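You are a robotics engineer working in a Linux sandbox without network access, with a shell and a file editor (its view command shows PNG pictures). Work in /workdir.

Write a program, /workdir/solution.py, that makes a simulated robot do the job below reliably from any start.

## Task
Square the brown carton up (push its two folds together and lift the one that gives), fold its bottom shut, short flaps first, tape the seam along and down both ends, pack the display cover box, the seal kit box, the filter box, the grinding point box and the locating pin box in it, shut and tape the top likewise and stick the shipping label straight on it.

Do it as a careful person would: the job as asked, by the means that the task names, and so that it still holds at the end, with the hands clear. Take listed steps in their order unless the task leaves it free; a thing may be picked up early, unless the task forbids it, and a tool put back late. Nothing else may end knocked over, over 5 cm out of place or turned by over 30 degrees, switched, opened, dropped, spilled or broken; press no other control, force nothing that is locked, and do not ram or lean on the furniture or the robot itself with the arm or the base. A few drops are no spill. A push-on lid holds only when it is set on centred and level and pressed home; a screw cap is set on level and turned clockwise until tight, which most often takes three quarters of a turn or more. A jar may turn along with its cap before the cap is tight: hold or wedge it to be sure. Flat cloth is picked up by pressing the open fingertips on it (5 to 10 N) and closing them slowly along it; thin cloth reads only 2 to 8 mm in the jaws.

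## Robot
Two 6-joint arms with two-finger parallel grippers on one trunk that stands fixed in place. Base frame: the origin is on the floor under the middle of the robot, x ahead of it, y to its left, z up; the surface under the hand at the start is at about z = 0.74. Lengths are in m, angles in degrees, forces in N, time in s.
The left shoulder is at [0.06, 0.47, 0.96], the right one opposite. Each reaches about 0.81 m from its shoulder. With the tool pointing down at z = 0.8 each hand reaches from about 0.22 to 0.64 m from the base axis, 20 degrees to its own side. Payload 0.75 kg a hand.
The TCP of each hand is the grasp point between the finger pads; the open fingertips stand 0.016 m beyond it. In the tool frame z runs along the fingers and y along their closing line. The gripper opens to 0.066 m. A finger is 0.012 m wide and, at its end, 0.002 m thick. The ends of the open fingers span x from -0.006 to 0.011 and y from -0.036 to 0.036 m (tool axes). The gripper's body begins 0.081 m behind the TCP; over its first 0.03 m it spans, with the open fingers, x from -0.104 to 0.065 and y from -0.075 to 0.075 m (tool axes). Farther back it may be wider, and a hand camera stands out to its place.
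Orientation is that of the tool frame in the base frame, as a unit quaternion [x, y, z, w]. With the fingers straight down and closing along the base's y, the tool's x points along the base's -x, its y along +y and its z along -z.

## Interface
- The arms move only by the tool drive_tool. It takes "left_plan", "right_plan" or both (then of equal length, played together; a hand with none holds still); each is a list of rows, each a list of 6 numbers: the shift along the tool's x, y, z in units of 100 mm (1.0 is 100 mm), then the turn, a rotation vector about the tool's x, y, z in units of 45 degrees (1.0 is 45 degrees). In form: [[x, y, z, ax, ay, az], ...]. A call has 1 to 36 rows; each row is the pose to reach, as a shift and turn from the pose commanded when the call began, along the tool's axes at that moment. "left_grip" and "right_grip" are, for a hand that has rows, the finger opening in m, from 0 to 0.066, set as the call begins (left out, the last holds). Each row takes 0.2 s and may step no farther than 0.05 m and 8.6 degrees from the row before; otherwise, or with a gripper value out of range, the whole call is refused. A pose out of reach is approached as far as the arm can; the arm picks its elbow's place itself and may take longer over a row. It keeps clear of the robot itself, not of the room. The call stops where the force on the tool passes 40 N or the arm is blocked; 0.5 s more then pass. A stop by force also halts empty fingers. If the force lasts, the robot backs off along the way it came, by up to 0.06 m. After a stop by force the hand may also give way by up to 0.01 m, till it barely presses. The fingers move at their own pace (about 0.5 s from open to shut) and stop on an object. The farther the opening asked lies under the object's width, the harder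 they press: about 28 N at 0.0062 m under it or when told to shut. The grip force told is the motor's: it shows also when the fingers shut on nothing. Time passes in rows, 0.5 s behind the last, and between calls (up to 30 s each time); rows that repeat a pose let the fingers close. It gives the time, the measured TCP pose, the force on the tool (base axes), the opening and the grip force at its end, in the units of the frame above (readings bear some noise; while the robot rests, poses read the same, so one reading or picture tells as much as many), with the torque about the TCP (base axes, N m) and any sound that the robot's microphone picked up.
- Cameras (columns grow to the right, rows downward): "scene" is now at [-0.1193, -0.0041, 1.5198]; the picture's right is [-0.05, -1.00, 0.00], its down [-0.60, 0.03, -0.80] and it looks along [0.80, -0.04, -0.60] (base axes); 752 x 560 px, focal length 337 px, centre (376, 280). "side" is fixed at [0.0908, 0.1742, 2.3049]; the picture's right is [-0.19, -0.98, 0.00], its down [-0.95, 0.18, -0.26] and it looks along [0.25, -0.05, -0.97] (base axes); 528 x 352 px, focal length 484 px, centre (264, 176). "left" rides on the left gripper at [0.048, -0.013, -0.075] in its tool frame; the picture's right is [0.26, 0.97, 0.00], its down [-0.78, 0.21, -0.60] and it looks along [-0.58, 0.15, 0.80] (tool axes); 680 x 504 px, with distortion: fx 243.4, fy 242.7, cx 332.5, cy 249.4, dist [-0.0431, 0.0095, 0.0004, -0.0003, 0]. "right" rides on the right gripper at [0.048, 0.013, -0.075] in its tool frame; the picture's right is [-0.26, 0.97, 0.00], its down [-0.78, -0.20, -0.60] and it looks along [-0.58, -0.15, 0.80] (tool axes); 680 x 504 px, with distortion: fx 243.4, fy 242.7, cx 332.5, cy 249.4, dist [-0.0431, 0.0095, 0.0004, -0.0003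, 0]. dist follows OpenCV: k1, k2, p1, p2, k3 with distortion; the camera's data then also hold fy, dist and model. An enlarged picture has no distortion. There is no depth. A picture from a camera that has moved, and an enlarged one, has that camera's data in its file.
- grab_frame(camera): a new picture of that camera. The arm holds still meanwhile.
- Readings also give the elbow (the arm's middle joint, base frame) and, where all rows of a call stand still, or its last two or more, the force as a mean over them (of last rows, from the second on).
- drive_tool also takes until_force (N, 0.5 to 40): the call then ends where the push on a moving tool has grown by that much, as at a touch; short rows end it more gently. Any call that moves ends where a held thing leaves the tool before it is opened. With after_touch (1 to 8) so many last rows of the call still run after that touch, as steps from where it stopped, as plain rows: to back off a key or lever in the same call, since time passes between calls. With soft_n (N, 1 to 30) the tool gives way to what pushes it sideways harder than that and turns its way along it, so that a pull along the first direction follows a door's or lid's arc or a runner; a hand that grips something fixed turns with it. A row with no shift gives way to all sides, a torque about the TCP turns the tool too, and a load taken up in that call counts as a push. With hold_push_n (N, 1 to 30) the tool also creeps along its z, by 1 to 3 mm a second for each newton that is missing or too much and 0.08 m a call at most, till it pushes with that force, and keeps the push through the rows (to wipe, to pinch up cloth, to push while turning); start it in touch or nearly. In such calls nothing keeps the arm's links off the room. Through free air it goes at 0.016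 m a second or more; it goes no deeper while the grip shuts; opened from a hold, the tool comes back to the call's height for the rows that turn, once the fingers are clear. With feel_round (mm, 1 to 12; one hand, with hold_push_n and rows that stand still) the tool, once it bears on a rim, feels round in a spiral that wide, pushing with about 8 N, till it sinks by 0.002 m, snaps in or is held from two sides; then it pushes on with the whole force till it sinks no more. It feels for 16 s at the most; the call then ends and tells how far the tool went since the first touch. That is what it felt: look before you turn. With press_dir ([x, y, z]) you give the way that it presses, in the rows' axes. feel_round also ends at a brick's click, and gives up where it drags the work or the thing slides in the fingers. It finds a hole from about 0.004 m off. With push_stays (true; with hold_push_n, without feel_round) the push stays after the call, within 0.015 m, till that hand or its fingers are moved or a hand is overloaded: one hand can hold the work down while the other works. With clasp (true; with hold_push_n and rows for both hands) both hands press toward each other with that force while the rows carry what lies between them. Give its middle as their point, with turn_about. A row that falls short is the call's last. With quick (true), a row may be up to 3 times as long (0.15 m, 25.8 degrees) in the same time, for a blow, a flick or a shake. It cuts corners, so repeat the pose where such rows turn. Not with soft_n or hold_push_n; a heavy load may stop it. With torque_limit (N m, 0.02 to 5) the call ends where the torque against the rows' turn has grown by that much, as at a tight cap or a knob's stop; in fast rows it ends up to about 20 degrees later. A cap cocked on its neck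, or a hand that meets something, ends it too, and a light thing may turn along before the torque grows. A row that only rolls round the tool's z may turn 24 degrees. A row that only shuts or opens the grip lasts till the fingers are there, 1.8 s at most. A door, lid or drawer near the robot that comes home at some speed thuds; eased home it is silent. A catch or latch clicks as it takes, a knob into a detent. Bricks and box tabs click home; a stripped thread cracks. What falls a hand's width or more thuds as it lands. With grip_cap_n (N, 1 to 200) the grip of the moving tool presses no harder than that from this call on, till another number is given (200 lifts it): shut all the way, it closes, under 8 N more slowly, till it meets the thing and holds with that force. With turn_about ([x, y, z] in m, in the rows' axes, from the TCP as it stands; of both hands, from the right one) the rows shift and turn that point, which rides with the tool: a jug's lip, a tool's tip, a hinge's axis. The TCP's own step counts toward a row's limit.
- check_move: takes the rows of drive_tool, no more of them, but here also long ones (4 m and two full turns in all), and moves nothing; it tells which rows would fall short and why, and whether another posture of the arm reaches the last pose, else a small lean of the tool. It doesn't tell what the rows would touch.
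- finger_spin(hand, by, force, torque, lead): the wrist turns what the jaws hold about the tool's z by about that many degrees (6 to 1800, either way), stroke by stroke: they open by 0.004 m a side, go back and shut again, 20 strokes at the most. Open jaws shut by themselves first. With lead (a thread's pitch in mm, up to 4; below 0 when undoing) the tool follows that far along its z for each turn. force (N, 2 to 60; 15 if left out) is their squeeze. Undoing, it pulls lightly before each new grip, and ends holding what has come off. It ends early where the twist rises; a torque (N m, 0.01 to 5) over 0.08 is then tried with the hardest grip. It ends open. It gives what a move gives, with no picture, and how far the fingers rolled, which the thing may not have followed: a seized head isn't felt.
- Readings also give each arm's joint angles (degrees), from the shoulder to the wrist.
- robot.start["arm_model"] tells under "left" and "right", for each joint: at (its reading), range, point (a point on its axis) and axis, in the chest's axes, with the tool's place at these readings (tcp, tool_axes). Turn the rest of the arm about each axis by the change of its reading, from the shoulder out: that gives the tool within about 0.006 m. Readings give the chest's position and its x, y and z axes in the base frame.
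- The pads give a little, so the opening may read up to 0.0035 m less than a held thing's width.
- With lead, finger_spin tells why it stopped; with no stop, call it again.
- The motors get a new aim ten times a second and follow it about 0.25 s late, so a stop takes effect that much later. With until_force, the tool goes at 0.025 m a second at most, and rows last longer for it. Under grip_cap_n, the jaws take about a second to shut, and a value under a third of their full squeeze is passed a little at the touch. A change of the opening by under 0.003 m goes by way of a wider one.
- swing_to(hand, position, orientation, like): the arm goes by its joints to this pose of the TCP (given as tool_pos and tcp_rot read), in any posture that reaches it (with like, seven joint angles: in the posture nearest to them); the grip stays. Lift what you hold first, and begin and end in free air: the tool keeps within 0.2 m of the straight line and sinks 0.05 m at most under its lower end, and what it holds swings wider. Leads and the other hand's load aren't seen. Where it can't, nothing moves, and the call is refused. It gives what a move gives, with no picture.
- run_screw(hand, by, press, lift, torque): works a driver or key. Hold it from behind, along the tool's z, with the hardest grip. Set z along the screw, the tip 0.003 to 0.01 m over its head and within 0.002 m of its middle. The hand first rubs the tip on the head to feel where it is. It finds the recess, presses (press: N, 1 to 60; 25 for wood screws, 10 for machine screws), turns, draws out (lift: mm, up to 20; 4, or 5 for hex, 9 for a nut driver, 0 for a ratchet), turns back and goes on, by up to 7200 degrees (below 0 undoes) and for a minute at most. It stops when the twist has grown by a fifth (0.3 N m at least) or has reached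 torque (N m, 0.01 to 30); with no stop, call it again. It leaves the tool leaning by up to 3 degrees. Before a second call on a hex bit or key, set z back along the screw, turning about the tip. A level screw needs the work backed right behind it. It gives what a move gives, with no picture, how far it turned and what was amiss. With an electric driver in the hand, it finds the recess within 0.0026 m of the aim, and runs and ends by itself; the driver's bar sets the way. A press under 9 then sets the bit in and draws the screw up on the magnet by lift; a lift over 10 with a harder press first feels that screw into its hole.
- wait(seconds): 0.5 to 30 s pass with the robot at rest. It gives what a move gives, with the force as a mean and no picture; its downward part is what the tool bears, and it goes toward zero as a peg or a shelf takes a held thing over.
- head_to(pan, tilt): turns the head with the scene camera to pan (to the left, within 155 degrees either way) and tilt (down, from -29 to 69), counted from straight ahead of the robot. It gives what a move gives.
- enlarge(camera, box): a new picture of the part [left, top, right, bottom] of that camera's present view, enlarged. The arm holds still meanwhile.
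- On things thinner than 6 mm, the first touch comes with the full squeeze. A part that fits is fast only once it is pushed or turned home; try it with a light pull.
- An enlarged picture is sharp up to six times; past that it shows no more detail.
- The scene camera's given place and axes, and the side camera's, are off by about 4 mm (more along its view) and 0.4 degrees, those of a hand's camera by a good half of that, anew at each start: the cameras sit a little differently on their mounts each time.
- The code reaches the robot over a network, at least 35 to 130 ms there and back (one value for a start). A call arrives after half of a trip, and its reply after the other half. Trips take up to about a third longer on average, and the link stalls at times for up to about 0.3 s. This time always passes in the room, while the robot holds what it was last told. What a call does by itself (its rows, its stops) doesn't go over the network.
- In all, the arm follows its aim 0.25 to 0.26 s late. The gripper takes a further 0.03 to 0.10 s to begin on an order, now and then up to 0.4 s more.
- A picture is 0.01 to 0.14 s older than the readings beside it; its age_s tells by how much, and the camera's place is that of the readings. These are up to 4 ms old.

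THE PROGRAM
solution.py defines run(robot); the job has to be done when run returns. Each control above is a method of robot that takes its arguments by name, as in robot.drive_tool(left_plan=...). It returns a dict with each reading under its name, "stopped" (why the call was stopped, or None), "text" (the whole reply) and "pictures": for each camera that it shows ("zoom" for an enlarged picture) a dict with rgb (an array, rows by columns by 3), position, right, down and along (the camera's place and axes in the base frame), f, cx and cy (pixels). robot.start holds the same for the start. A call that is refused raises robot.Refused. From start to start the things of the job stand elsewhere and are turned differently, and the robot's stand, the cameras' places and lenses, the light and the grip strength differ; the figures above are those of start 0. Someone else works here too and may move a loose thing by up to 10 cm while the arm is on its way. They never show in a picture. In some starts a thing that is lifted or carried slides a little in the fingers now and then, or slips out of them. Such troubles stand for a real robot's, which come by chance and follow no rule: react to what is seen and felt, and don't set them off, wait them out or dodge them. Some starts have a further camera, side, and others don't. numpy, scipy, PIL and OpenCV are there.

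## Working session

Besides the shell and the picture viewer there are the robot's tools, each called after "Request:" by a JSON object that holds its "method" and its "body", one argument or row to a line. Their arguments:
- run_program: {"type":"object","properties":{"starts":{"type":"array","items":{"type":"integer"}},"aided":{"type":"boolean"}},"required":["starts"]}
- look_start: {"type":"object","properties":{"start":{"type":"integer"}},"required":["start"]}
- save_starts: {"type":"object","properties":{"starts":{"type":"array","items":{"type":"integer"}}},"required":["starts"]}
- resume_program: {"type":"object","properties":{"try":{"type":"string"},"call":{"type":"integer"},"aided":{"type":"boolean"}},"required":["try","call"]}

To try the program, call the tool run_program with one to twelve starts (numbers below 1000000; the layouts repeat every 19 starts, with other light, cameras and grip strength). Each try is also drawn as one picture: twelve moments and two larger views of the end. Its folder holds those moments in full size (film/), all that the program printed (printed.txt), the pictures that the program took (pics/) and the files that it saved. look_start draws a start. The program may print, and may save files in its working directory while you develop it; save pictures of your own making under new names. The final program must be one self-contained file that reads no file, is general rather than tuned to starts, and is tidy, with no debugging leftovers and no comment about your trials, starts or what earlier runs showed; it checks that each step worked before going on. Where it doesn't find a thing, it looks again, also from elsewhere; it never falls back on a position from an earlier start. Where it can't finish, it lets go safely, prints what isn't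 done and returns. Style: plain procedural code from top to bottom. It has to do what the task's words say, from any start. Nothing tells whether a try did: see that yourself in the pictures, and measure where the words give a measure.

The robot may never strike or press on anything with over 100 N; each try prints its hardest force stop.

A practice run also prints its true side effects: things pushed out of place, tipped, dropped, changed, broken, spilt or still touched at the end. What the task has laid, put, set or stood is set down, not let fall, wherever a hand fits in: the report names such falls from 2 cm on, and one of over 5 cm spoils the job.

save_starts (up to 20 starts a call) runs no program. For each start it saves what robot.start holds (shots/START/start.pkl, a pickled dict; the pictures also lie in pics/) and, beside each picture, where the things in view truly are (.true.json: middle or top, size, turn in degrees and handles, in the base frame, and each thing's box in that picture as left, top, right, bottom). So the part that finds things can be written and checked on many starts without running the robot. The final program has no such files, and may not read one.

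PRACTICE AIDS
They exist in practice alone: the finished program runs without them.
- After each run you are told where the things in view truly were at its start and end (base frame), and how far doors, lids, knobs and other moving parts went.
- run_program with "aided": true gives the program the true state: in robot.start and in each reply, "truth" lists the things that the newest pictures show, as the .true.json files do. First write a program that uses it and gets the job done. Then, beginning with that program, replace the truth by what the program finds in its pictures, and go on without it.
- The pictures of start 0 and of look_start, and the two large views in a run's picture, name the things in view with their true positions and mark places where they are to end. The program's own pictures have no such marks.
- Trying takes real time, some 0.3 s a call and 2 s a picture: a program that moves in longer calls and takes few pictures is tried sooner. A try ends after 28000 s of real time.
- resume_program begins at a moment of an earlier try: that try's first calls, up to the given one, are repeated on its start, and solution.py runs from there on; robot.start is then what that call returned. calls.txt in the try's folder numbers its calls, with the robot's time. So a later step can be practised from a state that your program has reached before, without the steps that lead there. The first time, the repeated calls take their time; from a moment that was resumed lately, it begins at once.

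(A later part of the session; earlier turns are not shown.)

View /tmp/a.png

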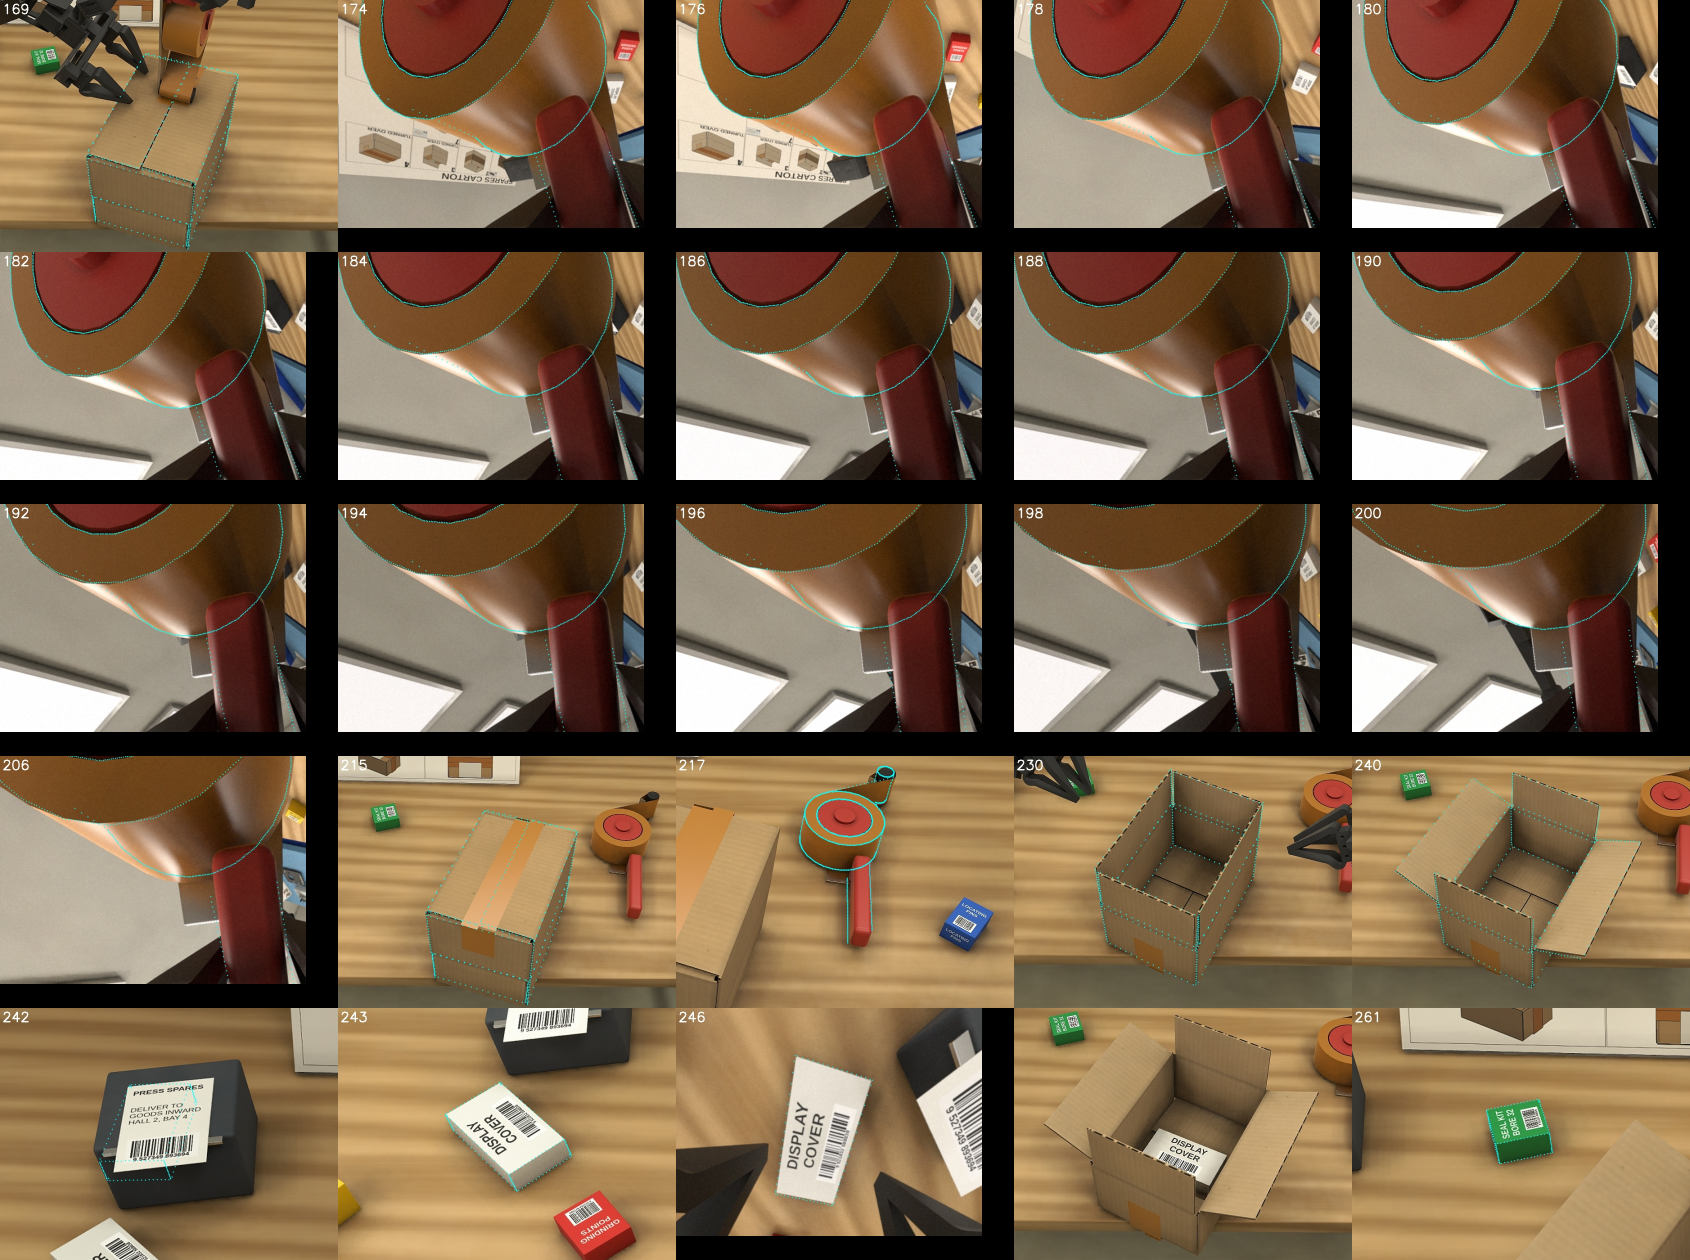

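```bash
cd /workdir; wc -l src/*.py dev/e.py; cat src/g_pack.py; cat dev/e.py
```

```text
  334 src/a_core.py
    6 src/b_dims.py
  462 src/c_see.py
  118 src/c_things.py
   97 src/d_square.py
   90 src/d_turn.py
  127 src/dbg.py
   88 src/e_flaps.py
  206 src/f_tape.py
  129 src/g_pack.py
    6 dev/e.py
 1663 total


# ---------------------------------------------------------------- packing

FLOOR = TABLE + 2 * CARD + 0.001
TRAVEL = TABLE + HEIGHT + SHORT_FLAP + 0.05
GRIP_DEPTH = 0.013                      # fingertips under a box's top


def open_carton_blocks(centre, along):
    across = np.cross(Z, along)
    blocks = []
    for side in (-1, 1):
        blocks += [block(centre + side * along * (LENGTH / 2 - CARD + 0.05), along, 0.1, WIDTH, TABLE + HEIGHT + SHORT_FLAP),
                   block(centre + side * across * (WIDTH / 2 - CARD + 0.04), along, LENGTH, 0.08, TABLE + HEIGHT),
                   block(centre + side * across * (WIDTH / 2 + 0.055), along, LENGTH, 0.04, TABLE + HEIGHT + 0.02)]
    return blocks


def grasps(name, place, along, blocks):
    """Ways to take a box that lies at place: cost, pitch, gripped width and pose."""
    _, (length, width, height), hand = BOXES[name][:3]
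    found = []
    for line, size in ((np.cross(Z, along), width), (along, length)):
        if size > max(width, 0.055):
            continue
        points = hull(min(size + 0.02, 0.066))
        for side in (-1, 1):
            for pitch in range(-50, 51, 5):
                axes = frame(-Z, side * line) @ rot(Y, pitch)
                target = tip_at(place + (TABLE + height - GRIP_DEPTH) * Z + 0.008 * axes[:, 2] * vec(1, 1, 0), axes)
                if feasible(hand, target) and feasible(hand, shifted(target, 0.06 * Z)):
                    room = clearance(target, points, blocks)
                    found.append((abs(pitch) * 0.15 + (size - width) * 1000 + 2500 * max(0.012 - room, 0), pitch, size, target))
    return found


def placings(name, centre, along, blocks):
    """Ways to hold a box over its place in the carton: cost, pitch, roll and pose."""
    _, (length, width, height), hand, (ahead, aside), stacked = BOXES[name]
    across = np.cross(Z, along)
    rest = centre + ahead * along + aside * across + (FLOOR + stacked * 0.024) * Z
    points, found = hull(width + 0.008), []
    for line in (along, -along) + ((across, -across) if length < 0.1 else ()):
        for pitch in range(-40, 41, 5):
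            for roll in range(-20, 21, 5):
                axes = frame(-Z, line) @ rot(X, roll) @ rot(Y, pitch)
                target = tip_at(rest + (height - GRIP_DEPTH + width / 2 * abs(sin(roll))) * Z, axes)
                if wrist_reach(hand, target) < REACH:
                    room = clearance(target, points, blocks)
                    if room > -0.005 and feasible(hand, target):
                        found.append((2500 * max(0.012 - room, 0), pitch, roll, target))
    return found


def plan_transfer(name, place, lying, others, centre, along, inside):
    """The best pair of a grasp and a hold over the box's place in the carton."""
    takes, puts = grasps(name, place, lying, others), placings(name, centre, along, inside)
    pairs = [(take[0] + put[0] + 0.05 * (put[2] ** 2 + (take[1] - put[1]) ** 2), take, put) for take in takes for put in puts]
    return min(pairs, key=lambda pair: pair[0], default=None)


def over(hand, target, height):
    return within_reach(hand, shifted(target, (height - target[0][2]) * Z))


def box_under_hand(name):
    """The place and heading of a box as the camera of the hand above it shows them, or None."""
    paint, size, hand = BOXES[name][:3]
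    picture = hand_view(hand, (0.2, 0, 0.8, 0.6))
    place, along = state["things"][name]
    found, merit = fit(picture, edge_field(picture, arm_pixels(picture)), block_shape(size, TABLE), (*place[:2], heading(along)),
                       (0.018, 0.018, 12), blurs=(12, 6, 2.5), rows=100, rounds=14)
    note('under hand', found - (*place[:2], heading(along)), round(merit, 2)); sketch(picture, block_shape(size, TABLE), found)
    return (vec(*found[:2], 0), level(found[2])) if merit > 0.25 else None


def take_box(name, inside):
    """Grip a box and raise it. Returns its gripped width and the hand's pose for setting it down; None if it is not held."""
    hand = BOXES[name][2]
    place, along = state["things"][name] = search(name, lambda: find_box(name))
    plan = plan_transfer(name, place, along, obstacles(but=name), *state["carton"], inside)
    if plan is None:
        raise Trouble(f"the {name} is out of reach")
    cost, (_, pitch, size, take), (_, put_pitch, roll, put) = plan; note(name, 'cost %.0f' % cost, pitch, put_pitch, roll, size)
    swing(hand, over(hand, take, TABLE + 0.15))
    move(**{hand: within_reach(hand, shifted(take, 0.07 * Z)), hand + "_grip": min(size + 0.022, 0.066)})
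    seen = box_under_hand(name)
    if seen is None:
        return None
    take = turned(take, place, rot(Z, heading(seen[1]) - heading(along)), seen[0] - place)
    move(**{hand: shifted(take, 0.03 * Z)})
    settle(hand)
    move(**{hand: take}, step=0.012)
    grip(hand, 0); rep('grip', hand)
    move(**{hand: [shifted(take, 0.04 * Z), over(hand, take, TRAVEL)]}); rep('up', hand)
    return (size, put) if abs(opening(hand) - size) < 0.006 else None


def set_box_down(name, size, put):
    """Carry the held box into the carton. Returns whether it was still held when it got there."""
    _, _, hand, (ahead, _), _ = BOXES[name]
    middle = shifted(put, -0.01 * np.sign(ahead) * state["carton"][1])
    lift = 0.032 if ahead else 0.01
    swing(hand, over(hand, middle, TRAVEL + 0.01))
    if abs(opening(hand) - size) > 0.006:
        return False
    move(**{hand: [over(hand, middle, TABLE + HEIGHT), shifted(middle, lift * Z), shifted(put, lift * Z)]}, step=0.02)
    settle(hand)
    move(**{hand: shifted(put, -0.002 * Z)}, step=0.008); rep('put', hand)
    grip(hand, min(size + 0.008, 0.066))
    move(**{hand: [shifted(put, 0.03 * Z), shifted(middle, 0.045 * Z), over(hand, middle, TRAVEL)]}, step=0.025)
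    return True


def pack_boxes():
    centre, along = state["carton"]
    across, inside = np.cross(Z, along), open_carton_blocks(centre, along)
    for name, (_, (length, width, height), hand, (ahead, aside), stacked) in BOXES.items():
        for _ in range(4):
            held = take_box(name, inside)
            packed = held and set_box_down(name, *held)
            park(hand)
            if packed:
                break
        else:
            raise Trouble(f"the {name} cannot be packed")
        del state["things"][name]; glook2(); mark(name)
        inside.append(block(centre + ahead * along + aside * across, across, length, width, FLOOR + height + stacked * 0.024))
def run(robot):
    begin(robot)
    tape_seam(); mark('bottom')
    turn_over(work_place(0.01),level(-25)); mark('over')
    spread_long_flaps(*state['carton']); park(); note(find_carton((0,0,-60,-60))); cart(); mark('spread')
    pack_boxes()
```

```bash
cd /workdir; cat src/a_core.py src/b_dims.py src/c_things.py
```

```text
"""Square a flat carton, tape its bottom, pack five boxes, tape its top and label it."""
import cv2
import numpy as np
from scipy import ndimage, optimize
from scipy.spatial.transform import Rotation

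X, Y, Z = np.eye(3)
NO_PUSH = np.zeros(3)
HANDS = ("left", "right")
SIDE = {"left": 1.0, "right": -1.0}
TABLE = 0.74
TIP = np.array([0.005, 0, 0.016])        # the fingertips in the tool frame

state = {}


class Trouble(Exception):
    """A step did not work and the job cannot go on."""


# ---------------------------------------------------------------- geometry

def vec(*values):
    return np.array(values, float)


def unit(v):
    return np.asarray(v, float) / np.linalg.norm(v)


def sin(degrees):
    return np.sin(np.radians(degrees))


def cos(degrees):
    return np.cos(np.radians(degrees))


def heading(v):
    return np.degrees(np.arctan2(v[1], v[0]))


def level(degrees):
    return vec(cos(degrees), sin(degrees), 0)


def wrap(degrees, period=360):
    return (degrees + period / 2) % period - period / 2


def rot(axis, degrees):
    return Rotation.from_rotvec(unit(axis) * np.radians(degrees)).as_matrix()


def angle_between(a, b):
    return np.degrees(Rotation.from_matrix(a.T @ b).magnitude())


def frame(z, y):
    """Tool axes with the fingers along z, closing as nearly along y as can be."""
    z = unit(z)
    y = unit(y - z * (y @ z))
    return np.column_stack([np.cross(y, z), y, z])


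def aim(azimuth, pitch, roll=0.0):
    """Tool axes with the fingers toward an azimuth, pitched below the horizontal."""
    return rot(Z, azimuth) @ rot(Y, pitch) @ rot(X, roll) @ rot(Y, 90)


def pose(position, axes, push=NO_PUSH):
    """A TCP pose, with the force that the hand is to exert there."""
    return np.asarray(position, float), axes, np.asarray(push, float)


def tip_at(point, axes, push=NO_PUSH):
    return pose(point - axes @ TIP, axes, push)


def tip_of(target):
    return target[0] + target[1] @ TIP


def shifted(start, shift, push=NO_PUSH):
    return pose(start[0] + shift, start[1], push)


def turned(start, centre, turn, shift=0.0):
    return pose(centre + shift + turn @ (start[0] - centre), turn @ start[1], turn @ start[2])


def blend(a, b, k):
    turn = Rotation.from_matrix(a[1].T @ b[1]).as_rotvec()
    return a[0] + k * (b[0] - a[0]), a[1] @ Rotation.from_rotvec(k * turn).as_matrix(), a[2] + k * (b[2] - a[2])


# ---------------------------------------------------------------- the arms

SHOULDER = vec(0.06, -0.47, 0.96)
UPPER_ARM, FOREARM, WRIST_TO_TCP = vec(0.0595, 0, 0.3), 0.3, 0.1997
JOINT_LOW, JOINT_HIGH = vec(-175, -104, 2, -175, -105, -175), vec(175, 70, 178, 175, 126, 175)
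STIFFNESS = vec(78, 260, 210, 70, 130, 25)          # N m / rad
SAG, SAG_PER_LEVER = vec(0, -0.3, 0.6, 0, 0, 0), vec(0, -2.65, 0, -2.6, -1.8, 0)
FRICTION, FRICTION_PER_LEVER = vec(0.26, 0, 0.42, 0.19, 0.16, 0.3), vec(0, 1.5, 0, 0, 0, 0)
FLANGE = rot(Y, 90)
REACH = 0.575                                       # shoulder to wrist, elbow still bent


def mirror(hand):
    return np.diag([1.0, -SIDE[hand], 1.0])


def forward(hand, q):
    """TCP position and axes for six joint angles, and each joint's place and axis."""
    m = mirror(hand)
    place, axes, joints = SHOULDER, np.eye(3), []
    links = (0 * X, UPPER_ARM, FOREARM * X, 0 * X, 0 * X, WRIST_TO_TCP * X)
    for axis, angle, link in zip((Z, Y, Y, X, Y, X), q - vec(0, 0, 90, 0, 0, 0), links):
        joints.append((m @ place, -SIDE[hand] * m @ axes @ axis))
        axes = axes @ rot(axis, angle)
        place = place + axes @ link
    return m @ place, m @ axes @ FLANGE @ m, joints


def wrist_reach(hand, target):
    return np.linalg.norm(target[0] - WRIST_TO_TCP * target[1][:, 2] - mirror(hand) @ SHOULDER)


def within_reach(hand, target):
    """The pose, leaned about its fingertips toward the shoulder as far as the arm needs."""
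    tip = tip_of(target)
    axis = np.cross(-target[1][:, 2], mirror(hand) @ SHOULDER - tip)
    for lean in range(60):
        leaned = tip_at(tip, rot(axis, lean) @ target[1], target[2])
        if wrist_reach(hand, leaned) < REACH:
            break
    return leaned


def easy_line(hand, point, line):
    """Of a line's two directions, the one that twists the wrist less."""
    return line if np.cross(Z, point - mirror(hand) @ SHOULDER) @ line > 0 else -line


def inverse(hand, target, like=None):
    """Joint angles for a pose; of the two wrist postures the one nearer to like."""
    m = mirror(hand)
    axes = m @ target[1] @ m
    wrist = m @ target[0] - WRIST_TO_TCP * axes[:, 2] - SHOULDER
    upper = np.linalg.norm(UPPER_ARM)
    span = np.clip(np.linalg.norm(wrist), 0.05, upper + FOREARM - 1e-4)
    rise = np.arctan2(wrist[2], np.hypot(wrist[0], wrist[1]))
    upper_rise = np.degrees(rise + np.arccos((upper ** 2 + span ** 2 - FOREARM ** 2) / (2 * upper * span)))
    fore_rise = np.degrees(rise - np.arccos((FOREARM ** 2 + span ** 2 - upper ** 2) / (2 * FOREARM * span)))
    shoulder = np.degrees(np.arctan2(UPPER_ARM[2], UPPER_ARM[0])) - upper_rise
    w = (rot(Z, heading(wrist)) @ rot(Y, -fore_rise)).T @ axes @ FLANGE.T
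    roll, bend, twist = np.degrees([np.arctan2(w[1, 0], -w[2, 0]), np.arccos(np.clip(w[0, 0], -1, 1)),
                                    np.arctan2(w[0, 1], w[0, 2])])
    if like is not None and abs(wrap(roll - like[3])) > 90:
        roll, bend, twist = wrap(roll + 180), -bend, wrap(twist + 180)
    return vec(heading(wrist), shoulder, 90 - fore_rise - shoulder, roll, bend, twist)


def torques(joints, point, force):
    return np.array([np.cross(point - place, force) @ axis for place, axis in joints])


def read_pose(hand):
    readings = state["readings"]
    return pose(readings[hand + "_tool_pos"], Rotation.from_quat(readings[hand + "_tcp_rot"]).as_matrix())


def joint_angles(hand):
    """The readings with the joints' zero errors taken out."""
    like = np.delete(state["readings"][hand + "_joint angles"], 2)
    return inverse(hand, read_pose(hand), like) + state[hand]["zero error"]


def measured(hand):
    return pose(*forward(hand, joint_angles(hand))[:2])


def fingertip(hand):
    return tip_of(measured(hand))


def wanted(hand):
    return state[hand]["want"]


def opening(hand):
    return state["readings"][hand + "_grip_width"]


def felt(hand):
    return np.array(state["readings"][hand + "_force"])


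def call(name, **arguments):
    reply = getattr(state["robot"], name)(**arguments)
    state["readings"].update({key: value for key, value in reply.items() if key != "pictures"})
    state["sounds"] += str(reply.get("heard") or "")
    return reply


def wait(seconds):
    call("wait", seconds=seconds)


def forget_command(hand):
    """Take the pose that the hand is in as the commanded one."""
    state[hand].update(want=measured(hand), command=read_pose(hand), goal=joint_angles(hand), way=np.zeros(6), trim=np.zeros(6))


def begin(robot):
    state.update(robot=robot, readings={key: value for key, value in robot.start.items() if key != "pictures"})
    state.update({"camera error": np.zeros(6), "sounds": ""})
    state["picture size"] = {name: picture["rgb"].shape[1::-1] for name, picture in robot.start["pictures"].items()}
    for hand in HANDS:
        state[hand] = {"load": None, "contact": TIP, "zero error": np.zeros(6)}
        forget_command(hand)


def command_for(hand, arm, target):
    """The pose to command so that the soft joints come to rest at target; updates arm."""
    q = inverse(hand, target, arm["goal"])
    position, axes, joints = forward(hand, q)
    lever = torques(joints, position, Z)
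    goal = q + np.degrees(torques(joints, position + axes @ arm["contact"], target[2]) / STIFFNESS)
    arm["way"] = np.clip(arm["way"] + wrap(goal - arm["goal"]) / 0.15, -1, 1)
    arm["trim"] = arm["trim"] * np.exp(-np.linalg.norm(target[0] - arm["want"][0]) / 0.25)
    q = goal + arm["trim"] - SAG - SAG_PER_LEVER * lever + arm["way"] * (FRICTION + FRICTION_PER_LEVER * abs(lever))
    if arm["load"]:
        weight, centre = arm["load"]
        q = q + np.degrees(torques(joints, position + axes @ centre, weight * Z) / STIFFNESS)
    arm.update(want=target, goal=goal, command=pose(*forward(hand, q - arm["zero error"])[:2]))


def subdivide(paths, step, turn):
    """Cut paths of equal length into rows that are played together."""
    rows = []
    for i in range(1, len(next(iter(paths.values())))):
        parts = max(max(np.linalg.norm(path[i][0] - path[i - 1][0]) / step,
                        angle_between(path[i][1], path[i - 1][1]) / turn,
                        np.linalg.norm(path[i][2] - path[i - 1][2]) / 6, 1) for path in paths.values())
        for k in np.linspace(0, 1, int(np.ceil(parts - 1e-6)) + 1)[1:]:
            rows.append({hand: blend(path[i - 1], path[i], k) for hand, path in paths.items()})
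    return rows


def move(left=None, right=None, step=0.035, turn=7.0, **options):
    """Lead one or both hands through a pose or a list of poses. Returns why it stopped, or None."""
    paths = {hand: [wanted(hand)] + (path if isinstance(path, list) else [path])
             for hand, path in zip(HANDS, (left, right)) if path is not None}
    length = max(map(len, paths.values()))
    paths = {hand: path + path[-1:] * (length - len(path)) for hand, path in paths.items()}
    arms, rows = {hand: state[hand] for hand in paths}, []
    for targets in subdivide(paths, step, turn):
        before, arms = arms, {hand: dict(arm) for hand, arm in arms.items()}
        for hand in arms:
            command_for(hand, arms[hand], targets[hand])
        commands = subdivide({hand: [before[hand]["command"], arms[hand]["command"]] for hand in arms}, 0.049, 8.5)
        rows += [{hand: dict(arms[hand], command=command[hand]) for hand in arms} for command in commands]
    while rows:
        batch, rows = rows[:36], rows[36:]
        plans = {}
        for hand in paths:
            position, axes, _ = state[hand]["command"]
            plans[hand + "_plan"] = [
                np.r_[axes.T @ (row[hand]["command"][0] - position) / 0.1,
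                      Rotation.from_matrix(axes.T @ row[hand]["command"][1]).as_rotvec(degrees=True) / 45].tolist()
                for row in batch]
        reply = call("drive_tool", **plans, **options)
        if reply["stopped"] or "out of reach" in reply["text"]:
            for hand in paths:
                forget_command(hand)
                if not reply["stopped"]:
                    command_for(hand, state[hand], measured(hand))
            return reply["stopped"] or "out of reach"
        state.update(batch[-1])
    return None


def move_both(poses, **options):
    """Like move, for a list of {hand: pose}."""
    return move(**{hand: [each[hand] for each in poses] for hand in poses[0]}, **options)


def settle(*hands, tolerance=0.002):
    """Take out what is left between the wanted and the measured pose of free hands."""
    off = [hand for hand in hands if np.linalg.norm(measured(hand)[0] - wanted(hand)[0]) > tolerance]
    for hand in off:
        arm = state[hand]
        error = wrap(arm["goal"] - inverse(hand, measured(hand), arm["goal"]))
        arm.update(trim=arm["trim"] + error, way=np.clip(arm["way"] + error / 0.15, -1, 1))
    if off:
        move(**{hand: wanted(hand) for hand in off})


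def shift(hand, by, **options):
    return move(**{hand: shifted(wanted(hand), by)}, **options)


def grip(hand, width, **options):
    return move(**{hand: wanted(hand), hand + "_grip": width}, **options)


def swing(hand, target, detour=True):
    """Go to a pose by the joints; this also makes the commanded pose known exactly."""
    q = inverse(hand, target)
    arm = dict(state[hand], goal=q, way=np.sign(q - joint_angles(hand)), trim=np.zeros(6))
    command_for(hand, arm, target)
    try:
        stopped = call("swing_to", hand=hand, position=arm["command"][0].tolist(), like=np.insert(q, 2, 0).tolist(),
                       orientation=Rotation.from_matrix(arm["command"][1]).as_quat().tolist())["stopped"]
    except state["robot"].Refused as refusal:
        note('REFUSED', refusal, q.round(), target[0])
        if not detour:
            raise Trouble(f"the {hand} arm finds no way")
        swing(hand, parking(hand), False)
        return swing(hand, target, False)
    state[hand] = arm
    if stopped:
        forget_command(hand)
    return stopped


def parking(hand):
    return pose(vec(0.36, 0.56 * SIDE[hand], 1.02), frame(-Z, Y))


def park(*hands):
    for hand in hands or HANDS:
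        swing(hand, parking(hand))


# ---------------------------------------------------------------- the carton

LENGTH, WIDTH, HEIGHT = 0.227, 0.1575, 0.103        # outside, squared up
LONG_FLAP, SHORT_FLAP, CARD = 0.076, 0.066, 0.0035


# ---------------------------------------------------------------- the loose things

# name: paint, size, hand, place in the carton (along, across), and whether it lies on the first box
BOXES = {
    "display cover box": ("white", vec(0.110, 0.058, 0.024), "left", (0.0, 0.0), False),
    "seal kit box": ("green", vec(0.050, 0.050, 0.025), "left", (0.068, 0.015), False),
    "filter box": ("yellow", vec(0.060, 0.036, 0.036), "left", (0.0, 0.033), True),
    "grinding point box": ("red", vec(0.055, 0.045, 0.022), "left", (-0.068, 0.015), False),
    "locating pin box": ("blue", vec(0.055, 0.040, 0.028), "right", (0.0, -0.034), True),
}
LABEL, FEEDER_TOP = vec(0.114, 0.076, 0.0005), 0.815


def block_shape(size, floor):
    """Parameters: the middle and the heading."""
    def shape(rows):
        x, y, yaw = rows.T[..., None]
        u, v, w = size[0] / 2 * levels(yaw), size[1] / 2 * levels(yaw + 90), size[2] / 2 * Z + 0 * x
        middle = x * X + y * Y + floor * Z + w
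        return outlined([panel(middle + w, u, v)] + [panel(middle + side * out, across, w) for out, across in ((u, v), (v, u))
                                                     for side in (-1, 1) if size[2] > 0.01])
    return shape


def find_block(paint, size, floor, picture):
    """Place and heading of a block, from a picture of the table and a closer look; or None."""
    found = []
    for _, place, along in blocks_in(picture, paint, size, floor)[:3]:
        near = look_at(place + floor * Z, 0.12)
        for _, spot, along in blocks_in(near, paint, size, floor):
            if np.linalg.norm(spot - place) < 0.04:
                row, merit = fit(near, edge_field(near), block_shape(size, floor), (*spot[:2], heading(along)),
                                 (0.02, 0.02, 14), rows=100, rounds=14)
                note('block', paint, row, round(merit, 2)); sketch(near, block_shape(size, floor), row)
                found.append((merit, vec(*row[:2], 0), level(row[2])))
                break
        if found and found[-1][0] > 0.42:
            break
    best = max(found, key=lambda each: each[0], default=None)
    return best[1:] if best and best[0] > 0.28 else None


def find_box(name, picture=None):
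    return find_block(*BOXES[name][:2], TABLE, picture or overview())


def find_label(picture=None):
    found = find_block("white", LABEL, FEEDER_TOP, picture or overview())
    return found and (found[0], found[1] * np.sign(found[1][0]))


def find_gun(picture=None):
    """The middle of the lying gun's handle and the way to its roller, or None."""
    picture = picture or overview()
    reds = [on_plane(picture, pixels, GUN_HEIGHT + 0.02) for pixels in blobs(ndimage.binary_opening(painted(picture, "red")), 30)]
    reds = [(points.mean(axis=0) * (1, 1, 0), sorted(cv2.minAreaRect(np.float32(points[:, :2]))[1])) for points in reds]
    for hub in (middle for middle, sides in reds if 0.055 < sides[0] and sides[1] < 0.095 and on_table(middle)):
        for handle in (middle for middle, sides in reds if sides[1] > 0.09 and 0.08 < np.linalg.norm(middle - hub) < 0.17):
            yaw = heading(hub - handle) - heading(ROLL)
            lying = gun_at(picture, hub - rot(Z, yaw) @ ROLL + GUN_HEIGHT * Z, rot(Z, yaw), ROLL)
            found = match(lying, (hub + handle) / 2 + TABLE * Z, 0.17, np.zeros(6), (0.015, 0.015, 0, 0, 0, 12), 0.2, carton=False)
            if found is not None:
                return hub + found[:3] - rot(Z, yaw + found[5]) @ ROLL, level(yaw + found[5])
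    return None


def survey():
    picture = overview()
    state["things"] = {name: find_box(name, picture) or search(name, lambda: find_box(name)) for name in BOXES}
    state["things"]["label"] = find_label(picture) or search("label", find_label)
    state["things"]["gun"] = state["gun's place"] = find_gun(picture) or search("tape gun", find_gun)


def block(centre, along, length, width, top):
    """Something that stands on the table, for the hand to keep clear of."""
    return centre[:2], np.array([along[:2], np.cross(Z, along)[:2]]), vec(length, width) / 2, top


def obstacles(but=None):
    blocks = []
    for name, (place, along) in state["things"].items():
        if name == "label" and but != name:
            blocks.append(block(place + 0.02 * along, along, 0.15, 0.12, FEEDER_TOP))
        elif name == "gun":
            blocks += [block(place + rot(Z, heading(along)) @ vec(0.155, 0.012, 0), along, 0.17, 0.125, TABLE + 0.06),
                       block(place, along, 0.13, 0.024, TABLE + 0.047)]
        elif name != but:
            blocks.append(block(place, along, *BOXES[name][1] + TABLE * Z))
    return blocks


def hull(width):
    """Points on the hand in the tool frame, with the fingers that far apart."""
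    points = []
    for back in np.linspace(0, 0.09, 7):
        for x in (-min(0.006 + 0.36 * back, 0.026), min(0.011 + 0.46 * back, 0.034)):
            points += [(x, side * (width / 2 + min(0.003 + 0.3 * back, 0.022)), back) for side in (-1, 1)]
    points += [(x, y, back) for x in (-0.028, 0.028) for y in np.linspace(-0.075, 0.075, 7) for back in (0.097, 0.125)]
    points += [(x, y, back) for y in (-0.024, 0.024)
               for x, back in ((-0.065, 0.105), (-0.085, 0.1), (-0.104, 0.113), (-0.1, 0.15), (0.05, 0.08), (0.065, 0.09),
                               (0.06, 0.12), (0.04, 0.16), (0.04, 0.22), (-0.04, 0.22))]
    return np.array(points) * vec(1, 1, -1) + TIP[2] * Z


def clearance(target, points, blocks):
    points = target[0] + points @ target[1].T
    least = points[:, 2].min() - TABLE + 0.02
    for centre, axes, half, top in blocks:
        out = np.column_stack([abs((points[:, :2] - centre) @ axes.T) - half, points[:, 2] - top])
        least = min(least, (np.linalg.norm(np.maximum(out, 0), axis=1) + np.minimum(out.max(axis=1), 0)).min())
    return least


def feasible(hand, target):
    q = inverse(hand, target)
    return wrist_reach(hand, target) < REACH and (q > JOINT_LOW + 8).all() and (q < JOINT_HIGH - 8).all() and q[4] > 12
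```

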